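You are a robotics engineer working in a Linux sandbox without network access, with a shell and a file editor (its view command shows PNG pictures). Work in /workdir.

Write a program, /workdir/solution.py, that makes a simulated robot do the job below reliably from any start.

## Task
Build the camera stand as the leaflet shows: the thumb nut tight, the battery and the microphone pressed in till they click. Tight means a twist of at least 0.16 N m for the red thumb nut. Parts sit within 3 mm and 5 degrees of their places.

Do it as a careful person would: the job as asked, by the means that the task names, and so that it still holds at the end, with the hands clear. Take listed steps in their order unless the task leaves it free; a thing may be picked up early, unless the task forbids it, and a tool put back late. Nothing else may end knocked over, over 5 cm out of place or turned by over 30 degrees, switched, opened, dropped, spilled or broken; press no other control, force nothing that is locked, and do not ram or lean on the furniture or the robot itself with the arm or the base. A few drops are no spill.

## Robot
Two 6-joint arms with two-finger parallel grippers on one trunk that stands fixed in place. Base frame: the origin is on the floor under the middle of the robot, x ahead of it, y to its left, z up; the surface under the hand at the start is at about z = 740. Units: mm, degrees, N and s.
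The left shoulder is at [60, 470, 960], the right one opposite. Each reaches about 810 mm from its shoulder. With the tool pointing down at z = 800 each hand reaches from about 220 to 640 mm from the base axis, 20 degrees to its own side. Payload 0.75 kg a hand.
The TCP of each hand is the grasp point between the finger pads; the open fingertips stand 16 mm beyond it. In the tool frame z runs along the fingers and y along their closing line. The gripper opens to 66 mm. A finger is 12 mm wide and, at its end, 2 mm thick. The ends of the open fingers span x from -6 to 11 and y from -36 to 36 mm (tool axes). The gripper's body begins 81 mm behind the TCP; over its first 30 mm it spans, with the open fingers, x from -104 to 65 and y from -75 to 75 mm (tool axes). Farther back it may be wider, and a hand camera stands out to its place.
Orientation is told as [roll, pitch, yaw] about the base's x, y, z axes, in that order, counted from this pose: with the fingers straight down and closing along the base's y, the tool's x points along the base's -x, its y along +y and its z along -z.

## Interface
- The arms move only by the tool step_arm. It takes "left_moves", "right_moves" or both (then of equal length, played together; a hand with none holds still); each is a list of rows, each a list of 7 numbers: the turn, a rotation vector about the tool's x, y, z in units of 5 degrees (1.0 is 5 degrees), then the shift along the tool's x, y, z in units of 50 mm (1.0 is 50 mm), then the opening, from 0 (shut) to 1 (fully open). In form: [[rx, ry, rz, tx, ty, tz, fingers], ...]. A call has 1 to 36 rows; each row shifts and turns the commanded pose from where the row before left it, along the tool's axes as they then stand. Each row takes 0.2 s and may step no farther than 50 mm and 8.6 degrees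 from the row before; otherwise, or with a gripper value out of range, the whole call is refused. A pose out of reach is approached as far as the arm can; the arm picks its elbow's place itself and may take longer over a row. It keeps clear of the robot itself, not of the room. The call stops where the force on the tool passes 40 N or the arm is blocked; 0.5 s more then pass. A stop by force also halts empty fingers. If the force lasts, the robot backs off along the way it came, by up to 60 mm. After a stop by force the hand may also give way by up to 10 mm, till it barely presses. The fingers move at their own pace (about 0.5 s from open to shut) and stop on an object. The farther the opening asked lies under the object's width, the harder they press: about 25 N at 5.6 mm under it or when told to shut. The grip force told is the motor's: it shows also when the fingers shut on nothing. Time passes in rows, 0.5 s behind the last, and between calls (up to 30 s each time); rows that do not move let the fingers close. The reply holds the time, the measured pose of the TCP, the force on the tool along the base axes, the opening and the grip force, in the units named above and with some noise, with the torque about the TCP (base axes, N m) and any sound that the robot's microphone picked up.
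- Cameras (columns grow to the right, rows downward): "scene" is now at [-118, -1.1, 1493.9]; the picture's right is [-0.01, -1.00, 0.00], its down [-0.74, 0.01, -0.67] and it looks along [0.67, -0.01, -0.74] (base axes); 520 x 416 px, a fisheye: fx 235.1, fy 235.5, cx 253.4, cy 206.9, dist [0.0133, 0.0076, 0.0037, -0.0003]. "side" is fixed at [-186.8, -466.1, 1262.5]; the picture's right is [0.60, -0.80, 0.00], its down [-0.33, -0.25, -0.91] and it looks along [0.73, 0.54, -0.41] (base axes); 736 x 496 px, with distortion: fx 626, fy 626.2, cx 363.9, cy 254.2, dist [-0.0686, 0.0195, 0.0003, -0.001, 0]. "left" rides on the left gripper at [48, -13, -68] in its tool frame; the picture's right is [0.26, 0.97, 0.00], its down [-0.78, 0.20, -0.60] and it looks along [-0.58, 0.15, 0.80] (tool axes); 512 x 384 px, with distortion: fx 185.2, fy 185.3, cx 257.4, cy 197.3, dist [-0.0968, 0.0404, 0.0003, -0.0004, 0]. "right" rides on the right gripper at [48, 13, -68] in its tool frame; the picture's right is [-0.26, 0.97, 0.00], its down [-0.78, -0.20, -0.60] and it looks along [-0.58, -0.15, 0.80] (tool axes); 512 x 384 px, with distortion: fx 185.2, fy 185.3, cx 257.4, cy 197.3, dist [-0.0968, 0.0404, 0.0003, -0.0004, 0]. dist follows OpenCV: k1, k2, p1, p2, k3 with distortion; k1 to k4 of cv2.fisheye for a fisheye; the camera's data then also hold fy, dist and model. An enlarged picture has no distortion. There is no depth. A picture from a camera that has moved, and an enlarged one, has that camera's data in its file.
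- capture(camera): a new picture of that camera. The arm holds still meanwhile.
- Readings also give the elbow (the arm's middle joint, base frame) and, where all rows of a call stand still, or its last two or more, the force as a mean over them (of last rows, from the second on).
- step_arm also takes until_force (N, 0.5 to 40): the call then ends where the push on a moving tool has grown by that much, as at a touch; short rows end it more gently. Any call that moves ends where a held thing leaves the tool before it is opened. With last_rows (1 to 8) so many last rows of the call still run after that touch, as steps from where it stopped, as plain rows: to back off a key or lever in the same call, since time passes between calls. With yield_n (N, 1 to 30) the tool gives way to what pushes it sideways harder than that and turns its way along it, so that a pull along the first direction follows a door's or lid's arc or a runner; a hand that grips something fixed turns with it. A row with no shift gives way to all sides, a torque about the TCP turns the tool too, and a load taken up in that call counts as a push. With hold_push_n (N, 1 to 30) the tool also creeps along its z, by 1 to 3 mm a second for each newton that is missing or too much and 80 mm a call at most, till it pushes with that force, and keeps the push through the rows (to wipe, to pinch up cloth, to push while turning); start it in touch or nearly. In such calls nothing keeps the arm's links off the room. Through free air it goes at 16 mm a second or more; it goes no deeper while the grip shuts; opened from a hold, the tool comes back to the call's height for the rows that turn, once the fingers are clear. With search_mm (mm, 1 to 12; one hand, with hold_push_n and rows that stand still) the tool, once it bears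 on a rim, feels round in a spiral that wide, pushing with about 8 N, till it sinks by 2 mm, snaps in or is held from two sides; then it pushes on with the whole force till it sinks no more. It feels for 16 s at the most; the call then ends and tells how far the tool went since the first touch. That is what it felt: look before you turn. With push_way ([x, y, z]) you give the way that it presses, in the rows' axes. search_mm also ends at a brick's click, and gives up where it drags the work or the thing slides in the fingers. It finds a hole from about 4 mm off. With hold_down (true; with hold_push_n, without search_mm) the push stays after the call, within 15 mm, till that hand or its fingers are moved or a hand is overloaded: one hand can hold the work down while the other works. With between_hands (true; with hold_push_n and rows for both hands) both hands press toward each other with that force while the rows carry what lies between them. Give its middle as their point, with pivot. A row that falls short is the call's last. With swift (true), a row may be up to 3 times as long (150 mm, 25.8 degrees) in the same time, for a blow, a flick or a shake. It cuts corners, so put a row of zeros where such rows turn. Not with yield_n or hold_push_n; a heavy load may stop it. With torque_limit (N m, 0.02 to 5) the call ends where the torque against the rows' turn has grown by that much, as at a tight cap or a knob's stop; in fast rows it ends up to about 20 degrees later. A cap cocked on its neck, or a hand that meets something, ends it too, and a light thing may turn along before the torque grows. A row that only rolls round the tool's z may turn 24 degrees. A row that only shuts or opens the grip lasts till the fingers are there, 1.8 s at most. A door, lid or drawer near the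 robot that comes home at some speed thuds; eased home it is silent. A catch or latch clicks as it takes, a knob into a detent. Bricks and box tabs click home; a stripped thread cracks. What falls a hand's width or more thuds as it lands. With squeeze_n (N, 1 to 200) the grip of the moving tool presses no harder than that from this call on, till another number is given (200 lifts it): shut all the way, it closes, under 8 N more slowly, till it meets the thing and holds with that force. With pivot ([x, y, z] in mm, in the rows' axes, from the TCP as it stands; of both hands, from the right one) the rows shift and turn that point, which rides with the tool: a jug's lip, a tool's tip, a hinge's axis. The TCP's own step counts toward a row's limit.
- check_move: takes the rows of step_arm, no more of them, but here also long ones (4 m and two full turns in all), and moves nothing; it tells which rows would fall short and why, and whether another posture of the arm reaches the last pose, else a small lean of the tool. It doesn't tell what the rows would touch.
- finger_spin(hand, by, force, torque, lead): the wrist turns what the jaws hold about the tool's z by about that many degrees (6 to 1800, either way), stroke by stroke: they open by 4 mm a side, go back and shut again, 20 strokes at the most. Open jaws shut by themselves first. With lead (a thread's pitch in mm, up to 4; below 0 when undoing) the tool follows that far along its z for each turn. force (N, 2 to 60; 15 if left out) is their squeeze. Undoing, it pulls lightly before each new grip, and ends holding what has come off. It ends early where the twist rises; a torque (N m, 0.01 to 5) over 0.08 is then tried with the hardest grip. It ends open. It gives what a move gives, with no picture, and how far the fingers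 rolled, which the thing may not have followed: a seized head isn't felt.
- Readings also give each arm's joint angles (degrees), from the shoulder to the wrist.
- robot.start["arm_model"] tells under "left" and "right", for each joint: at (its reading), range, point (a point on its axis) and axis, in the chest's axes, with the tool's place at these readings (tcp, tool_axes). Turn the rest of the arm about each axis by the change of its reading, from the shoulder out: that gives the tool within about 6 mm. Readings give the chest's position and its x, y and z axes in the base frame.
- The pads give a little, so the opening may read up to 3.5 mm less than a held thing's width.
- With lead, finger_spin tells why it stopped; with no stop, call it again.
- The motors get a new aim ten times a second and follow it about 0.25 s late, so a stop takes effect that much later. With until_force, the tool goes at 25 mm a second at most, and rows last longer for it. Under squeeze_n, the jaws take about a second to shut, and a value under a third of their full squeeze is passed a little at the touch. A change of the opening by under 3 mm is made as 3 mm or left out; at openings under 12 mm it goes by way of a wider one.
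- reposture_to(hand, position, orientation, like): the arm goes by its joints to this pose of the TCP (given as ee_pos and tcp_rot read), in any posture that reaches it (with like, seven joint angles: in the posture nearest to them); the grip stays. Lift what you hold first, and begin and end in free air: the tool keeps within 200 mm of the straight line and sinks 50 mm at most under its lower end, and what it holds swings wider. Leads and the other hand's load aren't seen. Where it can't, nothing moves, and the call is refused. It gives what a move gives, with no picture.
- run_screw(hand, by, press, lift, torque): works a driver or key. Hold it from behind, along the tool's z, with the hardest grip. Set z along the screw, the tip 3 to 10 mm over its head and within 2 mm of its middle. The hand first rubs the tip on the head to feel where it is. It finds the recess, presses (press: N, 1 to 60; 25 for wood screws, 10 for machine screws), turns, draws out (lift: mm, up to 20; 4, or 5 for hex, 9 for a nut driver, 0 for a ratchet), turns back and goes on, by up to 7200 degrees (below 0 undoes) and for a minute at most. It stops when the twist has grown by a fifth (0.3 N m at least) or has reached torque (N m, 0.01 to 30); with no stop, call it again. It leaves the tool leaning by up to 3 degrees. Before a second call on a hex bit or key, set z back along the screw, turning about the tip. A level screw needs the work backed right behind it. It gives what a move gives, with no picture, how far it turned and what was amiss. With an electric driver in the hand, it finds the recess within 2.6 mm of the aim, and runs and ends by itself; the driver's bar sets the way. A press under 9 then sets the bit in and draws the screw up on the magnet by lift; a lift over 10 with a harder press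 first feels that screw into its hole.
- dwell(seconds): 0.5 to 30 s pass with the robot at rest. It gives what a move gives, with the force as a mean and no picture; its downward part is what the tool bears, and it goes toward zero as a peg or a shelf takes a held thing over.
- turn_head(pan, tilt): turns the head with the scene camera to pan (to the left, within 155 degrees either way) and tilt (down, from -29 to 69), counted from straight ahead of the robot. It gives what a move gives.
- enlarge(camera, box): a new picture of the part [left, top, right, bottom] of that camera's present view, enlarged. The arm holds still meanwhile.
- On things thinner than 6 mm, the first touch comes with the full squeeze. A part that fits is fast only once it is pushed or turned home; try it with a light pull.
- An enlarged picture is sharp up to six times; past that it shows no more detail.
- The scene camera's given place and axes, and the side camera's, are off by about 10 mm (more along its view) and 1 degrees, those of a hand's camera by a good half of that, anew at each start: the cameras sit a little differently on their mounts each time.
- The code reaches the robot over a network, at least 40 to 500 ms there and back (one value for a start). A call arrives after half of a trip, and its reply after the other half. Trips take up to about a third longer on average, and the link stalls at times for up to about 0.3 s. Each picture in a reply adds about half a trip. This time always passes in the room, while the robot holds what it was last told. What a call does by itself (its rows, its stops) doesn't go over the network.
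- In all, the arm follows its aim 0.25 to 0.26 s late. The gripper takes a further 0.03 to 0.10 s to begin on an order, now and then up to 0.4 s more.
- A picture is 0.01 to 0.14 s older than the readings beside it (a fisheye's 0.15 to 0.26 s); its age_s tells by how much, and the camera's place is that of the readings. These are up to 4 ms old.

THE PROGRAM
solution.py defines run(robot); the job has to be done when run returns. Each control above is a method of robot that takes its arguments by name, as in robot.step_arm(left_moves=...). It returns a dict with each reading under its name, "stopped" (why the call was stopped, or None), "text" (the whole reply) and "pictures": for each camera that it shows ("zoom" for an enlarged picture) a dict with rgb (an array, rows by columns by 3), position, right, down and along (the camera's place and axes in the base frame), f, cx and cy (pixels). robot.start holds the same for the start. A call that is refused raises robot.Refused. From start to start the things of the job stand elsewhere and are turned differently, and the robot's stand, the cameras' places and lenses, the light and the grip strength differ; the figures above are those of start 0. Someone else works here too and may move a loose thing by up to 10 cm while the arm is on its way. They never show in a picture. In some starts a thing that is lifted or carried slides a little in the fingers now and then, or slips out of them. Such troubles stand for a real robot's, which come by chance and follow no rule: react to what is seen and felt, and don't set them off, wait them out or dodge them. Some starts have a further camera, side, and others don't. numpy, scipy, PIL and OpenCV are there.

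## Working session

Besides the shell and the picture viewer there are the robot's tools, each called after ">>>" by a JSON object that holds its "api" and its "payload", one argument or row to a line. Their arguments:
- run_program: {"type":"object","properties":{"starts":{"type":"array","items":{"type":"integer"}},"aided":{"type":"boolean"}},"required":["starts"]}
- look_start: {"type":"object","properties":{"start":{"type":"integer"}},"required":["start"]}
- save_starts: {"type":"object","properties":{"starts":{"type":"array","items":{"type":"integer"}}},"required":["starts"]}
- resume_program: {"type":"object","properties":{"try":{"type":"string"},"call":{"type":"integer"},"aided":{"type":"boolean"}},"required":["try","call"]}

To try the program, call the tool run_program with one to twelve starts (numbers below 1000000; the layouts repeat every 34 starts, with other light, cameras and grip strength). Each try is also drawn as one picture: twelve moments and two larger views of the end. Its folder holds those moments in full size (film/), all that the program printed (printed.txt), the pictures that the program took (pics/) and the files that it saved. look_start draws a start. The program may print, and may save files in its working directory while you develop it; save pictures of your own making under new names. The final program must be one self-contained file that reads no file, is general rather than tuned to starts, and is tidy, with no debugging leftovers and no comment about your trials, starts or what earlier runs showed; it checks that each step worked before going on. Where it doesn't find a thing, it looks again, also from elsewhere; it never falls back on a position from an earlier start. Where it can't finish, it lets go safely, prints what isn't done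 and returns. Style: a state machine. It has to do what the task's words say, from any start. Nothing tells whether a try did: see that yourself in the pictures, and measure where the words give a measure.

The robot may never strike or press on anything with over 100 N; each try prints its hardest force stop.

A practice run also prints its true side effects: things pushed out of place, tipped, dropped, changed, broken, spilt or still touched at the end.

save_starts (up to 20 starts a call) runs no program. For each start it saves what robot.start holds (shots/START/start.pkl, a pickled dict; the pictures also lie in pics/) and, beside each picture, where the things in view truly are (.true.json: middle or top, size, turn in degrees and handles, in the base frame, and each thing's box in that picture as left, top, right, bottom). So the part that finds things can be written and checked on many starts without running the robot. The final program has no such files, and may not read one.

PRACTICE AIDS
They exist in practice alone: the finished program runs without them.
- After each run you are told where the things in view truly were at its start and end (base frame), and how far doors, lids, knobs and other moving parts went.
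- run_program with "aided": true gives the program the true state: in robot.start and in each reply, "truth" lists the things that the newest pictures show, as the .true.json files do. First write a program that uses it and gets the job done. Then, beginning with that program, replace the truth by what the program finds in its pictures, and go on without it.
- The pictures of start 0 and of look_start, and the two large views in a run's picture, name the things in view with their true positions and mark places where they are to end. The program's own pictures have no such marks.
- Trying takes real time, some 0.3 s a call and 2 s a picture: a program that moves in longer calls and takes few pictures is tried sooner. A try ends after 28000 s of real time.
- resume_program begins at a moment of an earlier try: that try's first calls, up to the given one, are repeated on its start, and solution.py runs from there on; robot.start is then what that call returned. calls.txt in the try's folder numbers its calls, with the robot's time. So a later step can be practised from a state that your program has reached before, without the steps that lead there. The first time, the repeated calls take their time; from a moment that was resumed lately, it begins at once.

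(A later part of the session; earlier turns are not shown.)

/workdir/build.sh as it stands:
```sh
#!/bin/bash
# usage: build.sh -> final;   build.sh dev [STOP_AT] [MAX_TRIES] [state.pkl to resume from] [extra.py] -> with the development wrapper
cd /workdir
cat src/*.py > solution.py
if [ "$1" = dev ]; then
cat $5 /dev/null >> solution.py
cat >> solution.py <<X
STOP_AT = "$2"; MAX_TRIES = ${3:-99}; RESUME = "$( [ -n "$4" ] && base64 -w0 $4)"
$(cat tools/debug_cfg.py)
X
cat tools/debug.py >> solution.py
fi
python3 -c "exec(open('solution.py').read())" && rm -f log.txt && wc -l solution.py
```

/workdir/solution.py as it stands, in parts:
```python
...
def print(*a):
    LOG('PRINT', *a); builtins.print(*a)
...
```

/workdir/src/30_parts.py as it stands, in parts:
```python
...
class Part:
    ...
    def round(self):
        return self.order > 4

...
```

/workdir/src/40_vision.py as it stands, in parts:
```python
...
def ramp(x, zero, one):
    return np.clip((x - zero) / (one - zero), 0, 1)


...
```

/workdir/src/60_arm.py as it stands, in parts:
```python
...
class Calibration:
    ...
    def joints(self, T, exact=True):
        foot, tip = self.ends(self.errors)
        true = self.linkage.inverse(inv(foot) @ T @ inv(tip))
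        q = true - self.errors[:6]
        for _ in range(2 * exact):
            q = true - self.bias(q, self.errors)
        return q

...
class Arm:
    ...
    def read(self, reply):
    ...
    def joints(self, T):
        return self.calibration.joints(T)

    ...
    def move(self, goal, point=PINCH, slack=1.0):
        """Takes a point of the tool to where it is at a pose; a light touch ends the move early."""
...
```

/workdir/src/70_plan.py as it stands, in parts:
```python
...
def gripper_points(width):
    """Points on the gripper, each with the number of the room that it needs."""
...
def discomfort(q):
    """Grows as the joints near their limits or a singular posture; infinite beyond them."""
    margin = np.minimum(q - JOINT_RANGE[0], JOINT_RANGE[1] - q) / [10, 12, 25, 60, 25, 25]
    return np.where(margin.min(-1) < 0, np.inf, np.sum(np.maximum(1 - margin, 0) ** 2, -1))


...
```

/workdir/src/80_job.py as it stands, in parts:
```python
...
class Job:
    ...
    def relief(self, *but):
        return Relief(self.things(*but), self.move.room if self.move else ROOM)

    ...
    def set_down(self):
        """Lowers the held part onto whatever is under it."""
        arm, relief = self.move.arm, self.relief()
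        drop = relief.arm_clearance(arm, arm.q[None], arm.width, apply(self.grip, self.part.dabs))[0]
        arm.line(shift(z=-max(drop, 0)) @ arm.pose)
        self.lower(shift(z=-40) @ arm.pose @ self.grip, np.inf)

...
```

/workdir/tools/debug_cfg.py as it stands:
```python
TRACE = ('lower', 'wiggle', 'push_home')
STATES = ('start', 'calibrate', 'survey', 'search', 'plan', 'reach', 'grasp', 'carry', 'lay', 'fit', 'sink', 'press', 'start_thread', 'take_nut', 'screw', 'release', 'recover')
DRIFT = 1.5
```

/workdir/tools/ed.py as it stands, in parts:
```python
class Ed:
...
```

```bash
cd /workdir && sed -n 1,320p src/80_job.py
```

```text
# ---------------------------------------------------------------- the job

PARKED = np.array([-45.0, -26, 115, 0, 88, 0])
TRIES, SETBACKS = 16, 80
EASIEST_FIRST = "column", "ring light", "arm", "camera", "battery", "thumb nut", "microphone", "counterweight"
HOVER = 3.5
# The nut: its pitch, the length of its thread and the last stretch of it (degrees), and the twist that it gets.
PITCH, THREAD, CAREFUL_FROM, TIGHT = 1.25, 2160.0, 90.0, 0.2
# Where, beside the measured seat, a part is tried again when it does not go in.
HOPS = [(0, 0)] * 3 + [r * rot_z(a)[:2, 0] for r, n in ((1.4, 4), (2.6, 7)) for a in np.arange(n) * 360 / n]
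# Places that a hand looks at when the head camera does not find a part.
LOOKOUTS = [(40, -450), (40, 450), (130, 330), (130, -330), (130, 120), (130, -120), (-130, -400), (-130, 400),
            (-150, -130), (-150, 130), (-20, -250), (-20, 250)]


def way_out(pose):
    """The direction in which a part leaves a pose: along its own z where it stands, else straight up."""
    return pose[:3, 2] if pose[2, 2] > 0.99 else UP


class Job:
    """The state machine. Each state is a method that does one step and names the next."""

    def __init__(self, robot):
        self.rig = Rig(robot)
        self.arms = self.rig.arms
        self.kit = make_kit()
        self.parts = list(self.kit.values())
        self.planner = Planner(self.parts, self.arms)
        self.barred = {part: [] for part in self.parts}
        self.tries, self.searches = dict.fromkeys(self.parts, 0), dict.fromkeys(self.parts, 0)
        self.foot, self.battery = self.parts[:2]
        self.foot.pose, self.foot.seated = self.foot.seat, True
        self.part = self.move = self.grip = None
        self.setbacks, self.to_turn = 0, THREAD

    def run(self):
        state = self.start
        while state:
            try:
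                state = state()
            except (Setback, np.linalg.LinAlgError) as setback:
                print(f"Setback: {setback}.")
                self.setbacks += 1
                state = self.recover if self.setbacks < SETBACKS + 5 else None
        for part in self.parts:
            if not part.seated:
                print(f"Not done: the {part.name} is not fitted.")

    # ------------------------------------------------------------ what is where

    def things(self, *but):
        """The poses of the parts that have been found, by part."""
        return {part: part.pose for part in self.parts if part.pose is not None and part not in but}

    def relief(self, *but):
        return Relief(self.things(*but), self.move.room if self.move else ROOM)

    def bodies(self, *but):
        """The board and the parts; in a fit, those of the stand move with what carries them."""
        return {None: BOARD, **{part: Body(part.mesh, pose, part.chain() if part.seated else (), part.seated)
                                for part, pose in self.things(*but).items()}}

    def stand_play(self, centre):
        return {part: carried(part.play, part.pose, centre) for part in self.parts if part.seated}

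    def hand_views(self, arm, points):
        """The whole picture of a hand's camera and one of these points enlarged, without the fingers."""
        views = [self.rig.hand_view(arm), self.rig.hand_view(arm, apply(inv(arm.pose), points))]
        for view in views:
            view.cover(fingers_mesh(arm.width), np.eye(4), view.f / 70)
            view.pose = arm.pose @ view.pose
        return views

    def views_at_stand(self, arm, pose):
        """What the hand's camera and the head's show of the part at a pose, and of what it goes on."""
        focus = np.r_[apply(pose, self.part.corners), cube(pose[:3, 3] - 10 * UP, 22)]
        scene = self.rig.scene_view(np.r_[focus, cube(pose[:3, 3], 45)])
        scene.cover(gripper_mesh(arm.width), arm.pose, scene.f / 300)
        return self.hand_views(arm, focus) + [scene]

    def locate(self, arm, views, bodies, centre, priors=None, searched=()):
        """Fits the bodies to the views, and corrects the arm's calibration by what is fixed among them."""
        H, doubt = arm.calibration.forecast(arm.q, centre)
        priors = {"hand": doubt, "scene": spread(0.5, 0.1), **self.stand_play(centre), **(priors or {})}
        fit = Fit(views, list(bodies.values()), priors, centre).solve("hand", *searched)
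        if fit.matched(BOARD)[0] > 0.3 or fit.matched()[0] > 0.4:
            arm.calibration.learn(H, doubt, *fit.found("hand"))
        return fit

    def look_at_held(self):
        """Measures how the part sits in the jaws; gives the pose that it is to take."""
        arm, part, final = self.move.arm, self.part, self.move.final
        pose = arm.pose @ self.grip
        views = self.views_at_stand(arm, pose) if final else self.hand_views(arm, apply(pose, part.corners))
        slid = twist_between(inv(self.move.grasp), self.grip, PINCH) * [1, 0, 1, 0, 1, 0]
        guess, best = twist(slid, PINCH) @ inv(self.move.grasp), (0.0, None, None)
        for mm, degrees in ((2.5, 4), (7, 15)):
            bodies = self.bodies(part)
            held = bodies[part] = Body(part.mesh, arm.pose @ guess, ("hand", "grip"))
            doubt = spread((mm, 0.8, mm), (part.sway, degrees, 0.8))
            priors = {"grip": carried(doubt, arm.pose @ shift(*PINCH), pose[:3, 3])}
            fit = self.locate(arm, views, bodies, pose[:3, 3], priors, ("grip",) + part.chain()[1:-1] * final)
            if fit.matched(held)[0] > best[0]:
                target = bodies[part.base].pose @ part.seat if final else self.move.target
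                best = fit.matched(held)[0], inv(arm.pose) @ held.pose, target
            if best[0] > 0.5:
                break
        if best[0] < 0.25:
            if final:
                raise Setback(f"the {part.name} is not seen in the jaws")
            return self.move.target
        self.grip = best[1]
        if part is self.battery and final and print_on(arm.pose @ self.grip, views, []) + part.ink[0] < -INK / 3:
            part.ink[0] = -INK
            raise Setback("the battery's label is not up")
        return part.nearest_twin(best[2], self.move.target)

    def look_closely(self, arm, doubt):
        """Measures the part with a hand's camera; tells whether it is about where it was taken to be."""
        part, bodies = self.part, self.bodies(self.part)
        views = self.hand_views(arm, cube(part.middle(), min(part.radius, 70) + 10))
        self.locate(arm, views, bodies, part.middle())
        others = scenery(bodies)
        views = [view.looking_for(part, others) for view in views]
        score, pose = weigh(part, part.pose, views, others, doubt)
        hidden = colour_match(part, part.pose, views, others)[1] < 0.6
        enough = 2 * FAINT if hidden else FAINT
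        flat = laid_flat(part, pose if score > enough else part.pose, views[0].pose[:3, 3])
        if flat is not None:
            H, hand = arm.calibration.forecast(arm.q, part.middle(flat))
            body = Body(part.mesh, flat, ("part",))
            priors = {"hand": hand, "part": spread((3, 3, 0.3), (0.4, 0.4, 5))}
            fit = Fit(views, [body] + others, priors, part.middle(flat)).solve("part")
            flat_score = weigh(part, body.pose, views, others, spread(0.1, 0.1))[0]
            if flat_score > max(enough, 0.85 * score):
                arm.calibration.learn(H, hand, *fit.found("hand"))
                score, pose = flat_score, body.pose
        if score > enough:
            part.pose = part.nearest_twin(pose, part.pose)
            if part is self.battery:
                read_label(part, views, others)
        return score > enough or hidden

    def look_at_seat(self, arm):
        """Measures the part where it was let go on the stand; gives its pose relative to its seat."""
        part, bodies = self.part, self.bodies()
        views = self.views_at_stand(arm, part.pose)
        self.locate(arm, views, bodies, part.pose[:3, 3], searched=part.chain()[1:-1])
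        seat = part.nearest_twin(bodies[part.base].pose @ part.seat, part.pose)
        del bodies[part]
        guesses = seat, part.pose, seat @ shift(z=(inv(seat) @ part.pose)[2, 3])
        score, pose = best_of(weigh(part, pose, views, scenery(bodies), spread(1.5, 1.5)) for pose in guesses)
        if score < FAINT:
            raise Setback(f"the {part.name} is not seen in its place")
        part.pose = part.nearest_twin(pose, part.pose)
        return inv(seat) @ part.nearest_twin(pose, seat)

    def track(self, part, views):
        """Checks by the head camera's views that a part is where it was, and else looks for it all over."""
        others, fitted = scenery(self.bodies(part)), part.seated or part.threaded
        views, score = [view.looking_for(part, others) for view in views], 0.0
        if part.pose is not None:
            score = weigh(part, part.pose, views, others, spread(2, 3))[0]
            if score > (POSSIBLE if fitted else LIKELY) or colour_match(part, part.pose, views, others)[1] < 0.5:
                return
        better, pose = find(part, views, others, self.barred[part])
        if POSSIBLE < better < SURE:
            close = self.rig.scene_view(cube(part.middle(pose), part.radius + 30)).looking_for(part, others)
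            better, pose = best_of([(0.9 * better, pose), find(part, [close], others, self.barred[part])])
        if fitted:
            if better < SURE or np.linalg.norm(part.middle(pose) - part.middle()) < 8:
                return
            print(f"The {part.name} has come off.")
        elif better < max(score + 0.1, POSSIBLE, 0.3 - 0.05 * self.searches[part]):
            return
        part.found_at(pose)

    # ------------------------------------------------------------ ways of moving

    def travel(self, arm, goal, relief):
        """Takes an arm, with what it holds, to these joint positions."""
        load = None if self.grip is None else apply(self.grip, np.r_[self.part.dabs, self.part.corners[::3]])
        arm.regain_aim()
        arm.follow(relief.route(arm, goal, arm.width, load))

    def park(self, arm):
        if not arm.parked:
            self.travel(arm, PARKED, self.relief())
            arm.lose_aim()
            arm.parked = True

    def make_way_for(self, arm):
        self.park(self.arms[1 - self.arms.index(arm)])

    def holding(self):
        width = self.move.width
        return self.grip is not None and max(width - 5, EMPTY) < self.move.arm.width < width + 2.5

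    def check_hold(self):
        if not self.holding():
            raise Setback(f"the jaws do not hold the {self.part.name}")

    def opening(self, tool):
        """How wide the jaws can be round the part, at this pose of the tool."""
        play = self.relief(self.part).play(tool[None], self.move.width)[0]
        return min(self.move.width + max(play, PLAYS[0]), FULL_OPENING)

    def let_go(self, arm):
        """Opens the jaws and draws them back."""
        arm.ease()
        arm.grip(max(arm.width + 4, self.opening(arm.pose)))
        self.grip = None
        arm.line(arm.pose @ shift(z=-BACK_OFF))

    def lift(self):
        """Lifts the held part clear of where it is; one that is fast gets no more than a light pull."""
        arm, start = self.move.arm, self.move.arm.pose
        self.check_hold()
        arm.line(shift(z=20 if self.part.fastening else 35) @ start)
        if arm.pose[2, 3] < start[2, 3] + 4:
            self.let_go(arm)
            raise Setback(f"the {self.part.name} is stuck")
        arm.line(shift(z=self.part.rise) @ start)
        self.check_hold()

    def height(self, target):
        """How far the held part is above a pose."""
        return (self.move.arm.pose @ self.grip - target)[:3, 3] @ way_out(target)

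    def tool_for(self, target, height):
        return shift(*height * way_out(target)) @ target @ inv(self.grip)

    def bring(self, target, height, slack=1.0):
        """Brings the held part to a height above a pose."""
        self.move.arm.move(self.tool_for(target, height), self.grip[:3, 3], slack)

    def lower(self, target, touch):
        """Lowers the held part till it is held up; till the first touch it is steered toward the target."""
        arm, tip = self.move.arm, self.grip[:3, 3]
        aim, height, lag = arm.rest, self.height(target), 0.0
        while lag < 6 and height > -3:
            down, lead = arm.downward(tip)
            pace = 1.5 if abs(height - touch) < 5 else 2.5
            aim = aim + pace * down
            if height > touch + 0.7:
                aim += 0.6 * arm.steer(arm.error(self.tool_for(target, height), tip), tip)
            arm.command([aim + lead] * 2)
            height, before = self.height(target), height
            lag = max(0.0, lag + pace - 0.2 - (before - height))
        return height

    def set_down(self):
        """Lowers the held part onto whatever is under it."""
        arm, relief = self.move.arm, self.relief()
        drop = relief.arm_clearance(arm, arm.q[None], arm.width, apply(self.grip, self.part.dabs))[0]
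        arm.line(shift(z=-max(drop, 0)) @ arm.pose)
        self.lower(shift(z=-40) @ arm.pose @ self.grip, np.inf)

    def wiggle(self, target, force):
        """Rubs and twists the held part a little with the wrist, while pressing on it."""
        arm, tip = self.move.arm, self.grip[:3, 3]
        down, lead = arm.downward(tip)
        aim = arm.at_ease(arm.q) + 2 * down + lead + arm.strain(-force * UP, tip)
        aim += arm.steer(arm.error(self.tool_for(target, self.height(target)), tip), tip)
        rubs = [arm.steer([1.5 * np.cos(a), 1.5 * np.sin(a), 0, 0, 0, 2.5 * np.sin(a / 2)], tip)
                for a in np.arange(1, 13) * np.pi / 3]
        arm.command([aim + rub for rub in rubs] + [aim] * 2)
        return self.height(target)

    def push_home(self, target):
        """Presses ever harder on the held part, and eases off again; tells whether it has clicked."""
        arm, tip = self.move.arm, self.grip[:3, 3]
        down, lead = arm.downward(tip)
        aim = arm.at_ease(arm.q) + 3 * down + lead
        for force in range(4, 42, 3):
            arm.command([aim + arm.strain(-force * UP, tip)] * 3)
            if self.rig.clicked or np.linalg.norm(arm.force) > 35 or self.height(target) < -13:
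                break
        arm.command([arm.rest] * 2)
        arm.command([aim - lead] * 2)
        arm.ease()
        return self.rig.clicked

    def stroke(self, grasp, push, most=340):
        """Turns the nut clockwise as far as the arm can; gives the joints' path, and whether the nut is tight.

        The twist is the torque's rise, in the last few readings, over that at the same point of earlier strokes."""
        arm, part, begin = self.move.arm, self.part, self.part.pose

        def turned_by(angle):
            return begin @ frame(rot_z(-angle), np.multiply.outer(-angle / 360 * PITCH, UP))

        angles = np.arange(0.0, most, STROKE_STEP)
        free = can_turn(arm, turned_by(angles) @ grasp, self.relief(part))
        angles = angles[:3 + np.argmin(np.r_[free[3:], False])]
        path = arm.joints(turned_by(angles) @ grasp)
        lead = np.clip(np.gradient(path, axis=0) / 0.15, -1, 1) * arm.drag(path)
        aims = arm.at_ease(path) + lead + arm.strain(-push * UP, PINCH, path)
        earlier, angle, rises = np.array(self.move.torques).reshape(-1, 2), 0.0, np.zeros(4)
        while angle < angles[-1] and rises.mean() < TIGHT:
            step = min(2.5 if self.to_turn < CAREFUL_FROM or rises[-1] > 0.15 else 30.0, angles[-1] - angle)
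            ticks = angle + step * np.minimum(np.arange(1, step / STROKE_STEP + 2) * STROKE_STEP / step, 1)
            arm.command(np.array([np.interp(ticks, angles, joint) for joint in aims.T]).T)
            angle, self.to_turn = angle + step, self.to_turn - step
            part.pose = turned_by(angle)
            alike = earlier[np.abs(earlier[:, 0] - angle) < 31]
            usual = np.average(alike[:, 1], weights=32 - np.abs(alike[:, 0] - angle)) if len(alike) else 0.06
            rises = np.r_[rises[1:], arm.upright_torque - usual]
            if rises[-1] < 0.1:
                self.move.torques.append((angle, arm.upright_torque))
        return path, rises.mean() >= TIGHT

    # ------------------------------------------------------------ states: getting to know the table

    def start(self):
        """Clears the head camera's view and finds the board."""
        for arm in self.arms:
            arm.regain_aim()
            arm.follow(np.linspace(arm.q, PARKED, 30), speed=35)
```

```bash
cd /workdir && sed -n 320,630p src/80_job.py
```

```text
            arm.follow(np.linspace(arm.q, PARKED, 30), speed=35)
            arm.parked = True
        self.rig.face_table()
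        for half in (160, 200, 130):
            picture = self.rig.enlarged("scene", np.array([[260 - half, 208], [260 + half, 208]]))
            view = View(picture, camera_pose(picture))
            if find_board(view, list(self.bodies().values())):
                self.rig.base = view.pose @ inv(camera_pose(picture))
                self.table_views(spread(4, 0.4))
                if not any(find_leaflet(self.rig.scene_view(cube((300, 0, 130), (100, half_y, 135))))
                           for half_y in (280, 400)):
                    print("The leaflet is not seen; the hands keep clear of the back of the table.")
                for arm in self.arms:
                    arm.calibration.base = self.rig.base
                self.kit["column"].pose = shift(*COLUMN_HOLDER, MAT)
                return self.calibrate
        print("The board was not found.")
        return None

    def table_views(self, doubt):
        """Three enlarged views that cover the table; they also correct the head camera's pose."""
        views = [self.rig.scene_view(cube((10, y, 15), (250, 190, 15))) for y in (330, 0, -330)]
        priors = {"scene": doubt, **self.stand_play(np.zeros(3))}
        fit = Fit(views, list(self.bodies().values()), priors, np.zeros(3), count=600).solve("scene")
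        self.rig.base = fit.motion("scene") @ self.rig.base
        return views

    def follow_foot(self, views):
        """Brings the stand's pose up to date if its foot has been shifted on the mat."""
        foot, best = self.foot, (0.0, self.foot.pose)
        for mm, degrees in ((2, 1), (12, 8), (45, 12)):
            bodies, prior = self.bodies(), {foot: spread((mm, mm, 0.05), (0.05, 0.05, degrees))}
            score = Fit(views, list(bodies.values()), prior, foot.middle()).solve(foot, foot).matched(bodies[foot])[0]
            if score > best[0] + 0.08:
                best = score, bodies[foot].pose
            if best[0] > 0.55:
                break
        distance, angle = gap(foot.pose, best[1])
        if distance > 1.5 or angle > 0.6:
            motion = frame(rot_z(log_rot(best[1][:3, :3])[2]), best[1][:3, 3] * [1, 1, 0]) @ inv(foot.pose)
            for part in self.parts:
                if part.seated or part.threaded:
                    part.pose = motion @ part.pose

    def calibrate(self):
        """Each hand looks at its fingertips and at the board from a few poses."""
        relief = self.relief()
        for arm in self.arms:
            arm.opening = 44.0
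            looks, tips = [], []
            for x, y, tilt, roll in ((-60, 230, 10, 0), (-50, 130, 30, 50), (-40, 130, 30, -50)):
                spot = np.array([x, -y * arm.side, 170.0])
                way = np.degrees(np.arctan2(*(spot - arm.shoulder)[1::-1]))
                R = rot_z(way) @ rot_y(-tilt) @ np.diag([-1.0, 1, -1]) @ rot_z(roll)
                self.travel(arm, np.clip(arm.joints(frame(R, spot)), *JOINT_RANGE), relief)
                looks.append((arm.q, self.rig.hand_view(arm)))
                tips.append(self.rig.hand_view(arm, cube((3, 0, 2), (20, 45, 20))))
            fit = Fit(tips, [Body(fingertips_mesh(arm.width), np.eye(4))], {"hand": spread(4.5, 0.4)},
                      arm.camera[:3, 3]).solve("hand").solve("hand")
            arm.mount_error = fit.motion("hand")
            for q, view in looks:
                view.pose = arm.mount_error @ view.pose
                view.cover(fingers_mesh(arm.width), np.eye(4), 3)
                view.pose = arm.calibration.pose(q) @ view.pose
                H, doubt = arm.calibration.forecast(q, view.pose[:3, 3])
                fit = Fit([view], [BOARD, Body(self.foot.mesh, self.foot.pose)], {"hand": doubt}, view.pose[:3, 3],
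                          count=500).solve("hand").solve("hand")
                if fit.matched()[0] > 0.35:
                    arm.calibration.learn(H, doubt, *fit.found("hand"))
                arm.calibration.moved(60)
            self.park(arm)
        return self.survey

    def survey(self):
        """With both hands out of the way, checks what is built and finds what is not."""
        for arm in self.arms:
            self.park(arm)
        self.move = None
        views = self.table_views(spread(0.5, 0.1))
        self.follow_foot(views)
        for part in map(self.kit.get, EASIEST_FIRST):
            if not any(other.base is part and (other.seated or other.threaded) for other in self.parts):
                self.track(part, views)
        if self.battery.pose is not None and not self.battery.seated:
            close = self.rig.scene_view(cube(self.battery.middle(), 40))
            read_label(self.battery, [close], scenery(self.bodies(self.battery)))
        waiting = [part for part in self.parts if not part.seated]
        if not waiting or self.tries[waiting[0]] >= TRIES or self.setbacks >= SETBACKS:
            return None
        self.part = next((part for part in waiting if part.pose is None and not self.searches[part]), waiting[0])
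        return self.take_nut if self.part.threaded else self.search if self.part.pose is None else self.plan

    def search(self):
        """Looks for a part with the hands' cameras; each search looks from other sides and is less choosy."""
        part, relief, earlier = self.part, self.relief(), self.searches[self.part]
        self.tries[part] += 1
        self.searches[part] += 1
        for x, y in LOOKOUTS if part.pose is None else [part.middle()[:2]] + LOOKOUTS:
            arm = self.arms[0 if y > 0 else 1]
            q = lookout(arm, np.array([x, y, 15.0]), (0, 50, -50)[earlier % 3], relief)
            if q is None:
                continue
            self.make_way_for(arm)
            arm.opening = FULL_OPENING
            self.travel(arm, q, relief)
            views, bodies = self.hand_views(arm, cube((x, y, 15), (90, 90, 15))), self.bodies(part)
            self.locate(arm, views, bodies, np.array([x, y, 15.0]))
            others = scenery(bodies)
            score, pose = find(part, [views[1].looking_for(part, others)], others, self.barred[part])
            if score > max(0.45 - 0.05 * earlier * (part.pose is None), 0.3):
                part.found_at(pose)
                return self.survey
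        del self.barred[part][:1]
        raise Setback(f"the {part.name} is not to be seen")

    # ------------------------------------------------------------ states: moving a part

    def plan(self):
        """Chooses the next pick and place; where there is none, the part that is due gets a closer look."""
        self.tries[self.part] += 1
        self.move = self.planner.next_move(self.part, self.things())
        if self.move is None:
            print(f"No hand can bring the {self.part.name} to its place from where it seems to lie.")
            return self.search
        self.part = self.move.part
        self.make_way_for(self.move.arm)
        return self.reach

    def reach(self):
        """Goes to just before the part, and closes in on it by looking from close by."""
        arm, part, planned = self.move.arm, self.part, self.part.pose
        arm.opening = self.opening(part.pose @ self.move.grasp)
        self.travel(arm, arm.joints(part.pose @ self.move.grasp @ shift(z=-BACK_OFF)), self.relief())
        for back, doubt in ((25, spread(5, 6)), (0, spread(1.5, 2))):
            if not self.look_closely(arm, doubt):
                self.barred[part].append(part.middle())
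                part.pose = None
                raise Setback(f"the {part.name} is not where it was")
            distance, angle = gap(planned @ self.move.grasp, part.pose @ self.move.grasp)
            if distance > 20 or angle > 15:
                raise Setback(f"the {part.name} lies otherwise than it seemed")
            arm.move(part.pose @ self.move.grasp @ shift(z=-back), slack=4 if back else 1.5)
        return self.grasp

    def grasp(self):
        arm, part = self.move.arm, self.part
        arm.grip(0)
        self.barred[part] = self.barred[part] + [part.middle()] if arm.width < EMPTY else []
        self.grip, self.move.origin, part.pose = inv(self.move.grasp), part.pose, None
        self.rig.clicked = False
        self.lift()
        return self.carry

    def carry(self):
        arm, part = self.move.arm, self.part
        above = part.travel + 25 if self.move.final else 40
        self.travel(arm, arm.joints(self.tool_for(self.move.target, above)), self.relief())
        self.check_hold()
        self.move.target = self.look_at_held()
        tool = self.tool_for(self.move.target, 0)
        if self.relief().clearance(tool[None], *gripper_points(round(arm.width)))[0] < -3 \
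                or discomfort(arm.joints(tool)) > 1e3 and discomfort(arm.joints(self.move.target @ self.move.grasp)) < 1:
            raise Setback(f"the {part.name} has slid too far in the jaws")
        return self.fit if self.move.final else self.lay

    def lay(self):
        """Sets the part down on the mat, to take it anew."""
        target = self.move.target
        self.bring(target, 5, slack=3)
        self.lower(target, 0)
        self.part.pose = target
        self.let_go(self.move.arm)
        return self.survey

    def fit(self):
        """Lines the part up over its seat and lowers it in; where it stands on the rim it hops aside."""
        part = self.part
        self.bring(self.move.target, part.travel + 14, slack=3)
        for number, hop in enumerate(HOPS):
            self.bring(shift(*hop) @ self.move.target, part.travel + HOVER, slack=2)
            self.check_hold()
            if number < 3 or number % 4 == 3:
                self.move.target = self.look_at_held()
            target = shift(*hop) @ self.move.target
            self.bring(target, part.travel + HOVER - 0.5)
            height = self.lower(target, part.travel)
            if height > part.travel - part.entry:
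                height = self.wiggle(target, 2)
            if height < part.travel - part.entry:
                self.move.target = target
                return {"click": self.press, "thread": self.start_thread}.get(part.fastening, self.sink)
        raise Setback(f"the {part.name} does not go in")

    def sink(self):
        """Works a part that has entered its seat all the way down."""
        target = self.move.target
        for force in (3, 4, 6, 8):
            if self.height(target) > 1.5 and self.lower(target, np.inf) > 1.5:
                self.wiggle(target, force)
        return self.release

    def press(self):
        """Presses the part in till it clicks; if it does not, once more with a fresh and higher grip."""
        arm, target = self.move.arm, self.move.target
        if not self.push_home(target):
            arm.grip(self.opening(arm.pose))
            arm.move(shift(z=3) @ target @ self.move.grasp, slack=2)
            arm.grip(0)
            self.grip = inv(arm.pose) @ shift(z=1) @ target
            self.check_hold()
            if not (self.rig.clicked or self.push_home(target)):
                self.part.ink[0] -= INK
                raise Setback(f"the {self.part.name} does not click")
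        return self.release

    def start_thread(self):
        """Gives the nut its first stroke under a light push, and lets it stand on the thread."""
        part, arm = self.part, self.move.arm
        part.pose = self.move.target @ shift(z=self.height(self.move.target))
        self.to_turn = THREAD
        self.stroke(inv(self.grip), push=2.0, most=95)
        part.threaded = self.height(self.move.target) < part.travel - 1
        if not part.threaded:
            raise Setback(f"the {part.name} does not take the thread")
        self.let_go(arm)
        return self.take_nut

    def take_nut(self):
        """Goes to the threaded nut with the grasp that makes the longest strokes."""
        part = self.part
        part.pose = shift(*part.pose[:3, 3])
        self.tries[part] += 1
        self.move = self.planner.strokes(part, self.things())
        arm, part.pose = self.move.arm, self.move.target
        self.make_way_for(arm)
        arm.opening = STROKE_OPENING + 6
        self.travel(arm, arm.joints(part.pose @ self.move.grasp @ shift(z=-BACK_OFF)), self.relief())
        arm.line(part.pose @ self.move.grasp @ shift(z=-20))
        return self.screw

    def screw(self):
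        """Looks how far the nut has come, and gives it about a turn more, stroke by stroke."""
        part, move, arm = self.part, self.move, self.move.arm
        offset = self.look_at_seat(arm)[:3, 3]
        if np.hypot(*offset[:2]) > 4 or offset[2] > part.travel + 2:
            raise Setback(f"the {part.name} is not on its thread")
        self.to_turn = np.clip(self.to_turn, *((offset[2] + np.array([-1.5, 1.0])) * 360 / PITCH))
        move.looks += 1
        if move.looks > 14:
            raise Setback(f"the {part.name} does not get tight")
        begin, enough = frame(move.target[:3, :3], part.pose[:3, 3]), self.to_turn - 360
        while self.to_turn > enough:
            part.pose = begin
            arm.move(begin @ move.grasp, slack=2.5)
            arm.grip(0)
            if arm.width < move.width - 5:
                raise Setback(f"the jaws have missed the {part.name}")
            path, tight = self.stroke(move.grasp, push=5.0)
            if tight:
                return self.release
            arm.ease()
            arm.grip(STROKE_OPENING)
            arm.follow(path[::-1], speed=40)
            begin = frame(begin[:3, :3], part.pose[:3, 3])
        return self.screw

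    def release(self):
        """Lets go of the part and, unless its click has told so, checks that it is in its place."""
        arm, part = self.move.arm, self.part
        if self.grip is not None:
            part.pose = arm.pose @ self.grip
        self.let_go(arm)
        if part.fastening != "click":
            on_axis = shift(z=part.anchor[2])
            distance, angle = gap(on_axis, self.look_at_seat(arm) @ on_axis)
            if distance > 3 or angle > (8 if part.threaded else 4):
                raise Setback(f"the {part.name} does not sit right")
        part.pose, part.seated = part.place(), True
        return self.survey

    def recover(self):
        """Puts down what is held, or draws the empty hand back, and starts afresh."""
        move, part = self.move, self.part
        if move is None:
            return self.survey
        arm = move.arm
        move.failures += 1
        self.planner.blame(move)
        if self.holding() and not part.threaded:
            arm.ease()
            if part.fastening == "click" and self.rig.clicked:
                return self.release
            if move.failures < 4:
                self.lift()
                self.move = self.planner.laying(move, inv(self.grip), self.things(part))
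                return self.carry
            self.set_down()
        if not arm.parked and move.failures < 6:
            self.let_go(arm)
        return self.survey


def run(robot):
    Job(robot).run()
```

```bash
cd /workdir && cat tools/ed.py && cat > /tmp/e.py <<'X'
exec(open('tools/ed.py').read())
e=Ed('src/40_vision.py')
e('''        hit, whole = sum((sums for b, sums in self.support.items() if body in (None, b)), np.array([0, 1])[:, None, None]
                         * np.eye(2))
''','''        nothing = np.array([np.zeros((2, 2)), np.eye(2)])
        hit, whole = sum((sums for b, sums in self.support.items() if body in (None, b)), nothing)
''')
e=Ed('src/50_find.py')
e('''    return ramp(inside, 0.5, 0.2) * (1 - 0.2 * max(ramp(lean, 12, 60), unpropped) - 0.3 * part.round * ramp(lean, 60, 75))
''','''    unsteady = 0.2 * max(ramp(lean, 12, 60), unpropped) + 0.3 * part.round * ramp(lean, 60, 75)
    return ramp(inside, 0.5, 0.2) * (1 - unsteady)
''')
e('def set_down(part, pose, eye):','def grounded(part, pose, eye):')
e('flat = set_down(part, twist','flat = grounded(part, twist')
e('pose = set_down(part, pose, views','pose = grounded(part, pose, views')
e=Ed('src/70_plan.py')
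e('''relief, 40, 20, 85), place)
                          for place in''','''relief, 40, 20, 85), place)
                     for place in''')
e=Ed('src/80_job.py')
e('''        if self.relief().clearance(tool[None], *gripper_points(round(arm.width)))[0] < -3 \\
                or discomfort(arm.joints(tool)) > 1e3 and discomfort(arm.joints(self.move.target @ self.move.grasp)) < 1:
''','''        planned, needed = discomfort(arm.joints(np.array([self.move.target @ self.move.grasp, tool])))
        clearance = self.relief().clearance(tool[None], *gripper_points(round(arm.width)))[0]
        if clearance < -3 or planned < 1 and needed == np.inf:
''')
X
python3 /tmp/e.py; awk 'length>120 {print FILENAME": "FNR": "length}' src/*.py; python3 -m pyflakes --version; python3 -m pycodestyle --version; grep -n "set_down" tools/*.py exp/*.py | head
```

```text
class Ed:
    def __init__(s,f): s.f='/workdir/'+f; s.s=open(s.f).read()
    def __call__(s,a,b,n=1):
        assert s.s.count(a)>=1,('missing',a)
        if n: assert s.s.count(a)==n,(a,s.s.count(a))
        s.s=s.s.replace(a,b); open(s.f,'w').write(s.s); return s
    def between(s,a,b,new):
        assert s.s.count(a)==1,(a,s.s.count(a)); i=s.s.index(a); j=s.s.index(b,i+len(a)) if b else len(s.s)
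        s.s=s.s[:i]+new+s.s[j:]; open(s.f,'w').write(s.s); return s
exp/bench.py:22:        for sc,P in C: P2=set_down(p,P,V[0].pose[:3,3]); ALL.append((out[:3],n,sc,likelihood(p,P2),0,err(P2),abs(angle_between(P[:3,2],UP)-t['tilt']),p.middle(P2)))
exp/sol025.py:854:def set_down(part, pose, eye):
exp/sol025.py:867:    flat = set_down(part, twist(np.r_[0, 0, 0, log_rot(rot_between(up, UP))], part.middle(pose)) @ pose, eye)
exp/sol025.py:912:            pose = set_down(part, pose, views[0].pose[:3, 3])
python3.13: No module named pyflakes
python3.13: No module named pycodestyle
```

```bash
cd /workdir && ./build.sh && cat > /tmp/unused.py <<'X'
import ast,re,collections
src=open('solution.py').read()
t=ast.parse(src)
names=collections.Counter(re.findall(r'[A-Za-z_]\w*',src))
for n in ast.walk(t):
    if isinstance(n,(ast.FunctionDef,ast.ClassDef)) and names[n.name]<2: print('unused def',n.name)
    if isinstance(n,ast.Name) and isinstance(n.ctx,ast.Store) and names[n.id]<2: print('unused name',n.id)
    if isinstance(n,ast.Attribute) and isinstance(n.ctx,ast.Store) and names[n.attr]<2: print('unused attr',n.attr)
for f in ast.walk(t):
    if isinstance(f,ast.FunctionDef):
        st={n.id for n in ast.walk(f) if isinstance(n,ast.Name) and isinstance(n.ctx,ast.Store)}|{a.arg for a in f.args.args}
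        ld={n.id for n in ast.walk(f) if isinstance(n,ast.Name) and isinstance(n.ctx,ast.Load)}
        u=st-ld-{'_','self'}
        if u: print(f.name,u)
attrs_st={n.attr for n in ast.walk(t) if isinstance(n,ast.Attribute) and isinstance(n.ctx,ast.Store)}
attrs_ld={n.attr for n in ast.walk(t) if isinstance(n,ast.Attribute) and isinstance(n.ctx,ast.Load)}
print(attrs_st-attrs_ld)
X
python3 /tmp/unused.py
```

```text
2376 solution.py
{'t', 'edge'}
```

```bash
cd /workdir && grep -n "\.edge\b\|\.t\b" tools/debug.py src/*.py | head; cat > /tmp/e.py <<'X'
exec(open('tools/ed.py').read())
e=Ed('src/40_vision.py')
e('''        self.view, self.body, self.spacing = view, body, spacing
        self.edge, self.t, self.uv = edges[which[keep]], t[keep], uv[keep]
''','''        self.view, self.body, self.spacing, self.uv = view, body, spacing, uv[keep]
''')
e=Ed('src/80_job.py')
e('''            except (Setback, np.linalg.LinAlgError) as setback:
''','''            except (Setback, ValueError, cv2.error) as setback:
''')
e('''        if move is None:
            return self.survey
        arm = move.arm
''','''        if move is None:
            return self.start if self.rig.scene is None else self.survey
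        arm = move.arm
''')
X
python3 /tmp/e.py; ./build.sh; tail -5 solution.py; awk 'length>120' solution.py | wc -l; python3 -c "import numpy as np; print(np.__version__, issubclass(np.linalg.LinAlgError, ValueError))"
```

```text
src/40_vision.py:192:        self.edge, self.t, self.uv = edges[which[keep]], t[keep], uv[keep]
2375 solution.py
        return self.survey


def run(robot):
    Job(robot).run()
0
2.3.5 True
```

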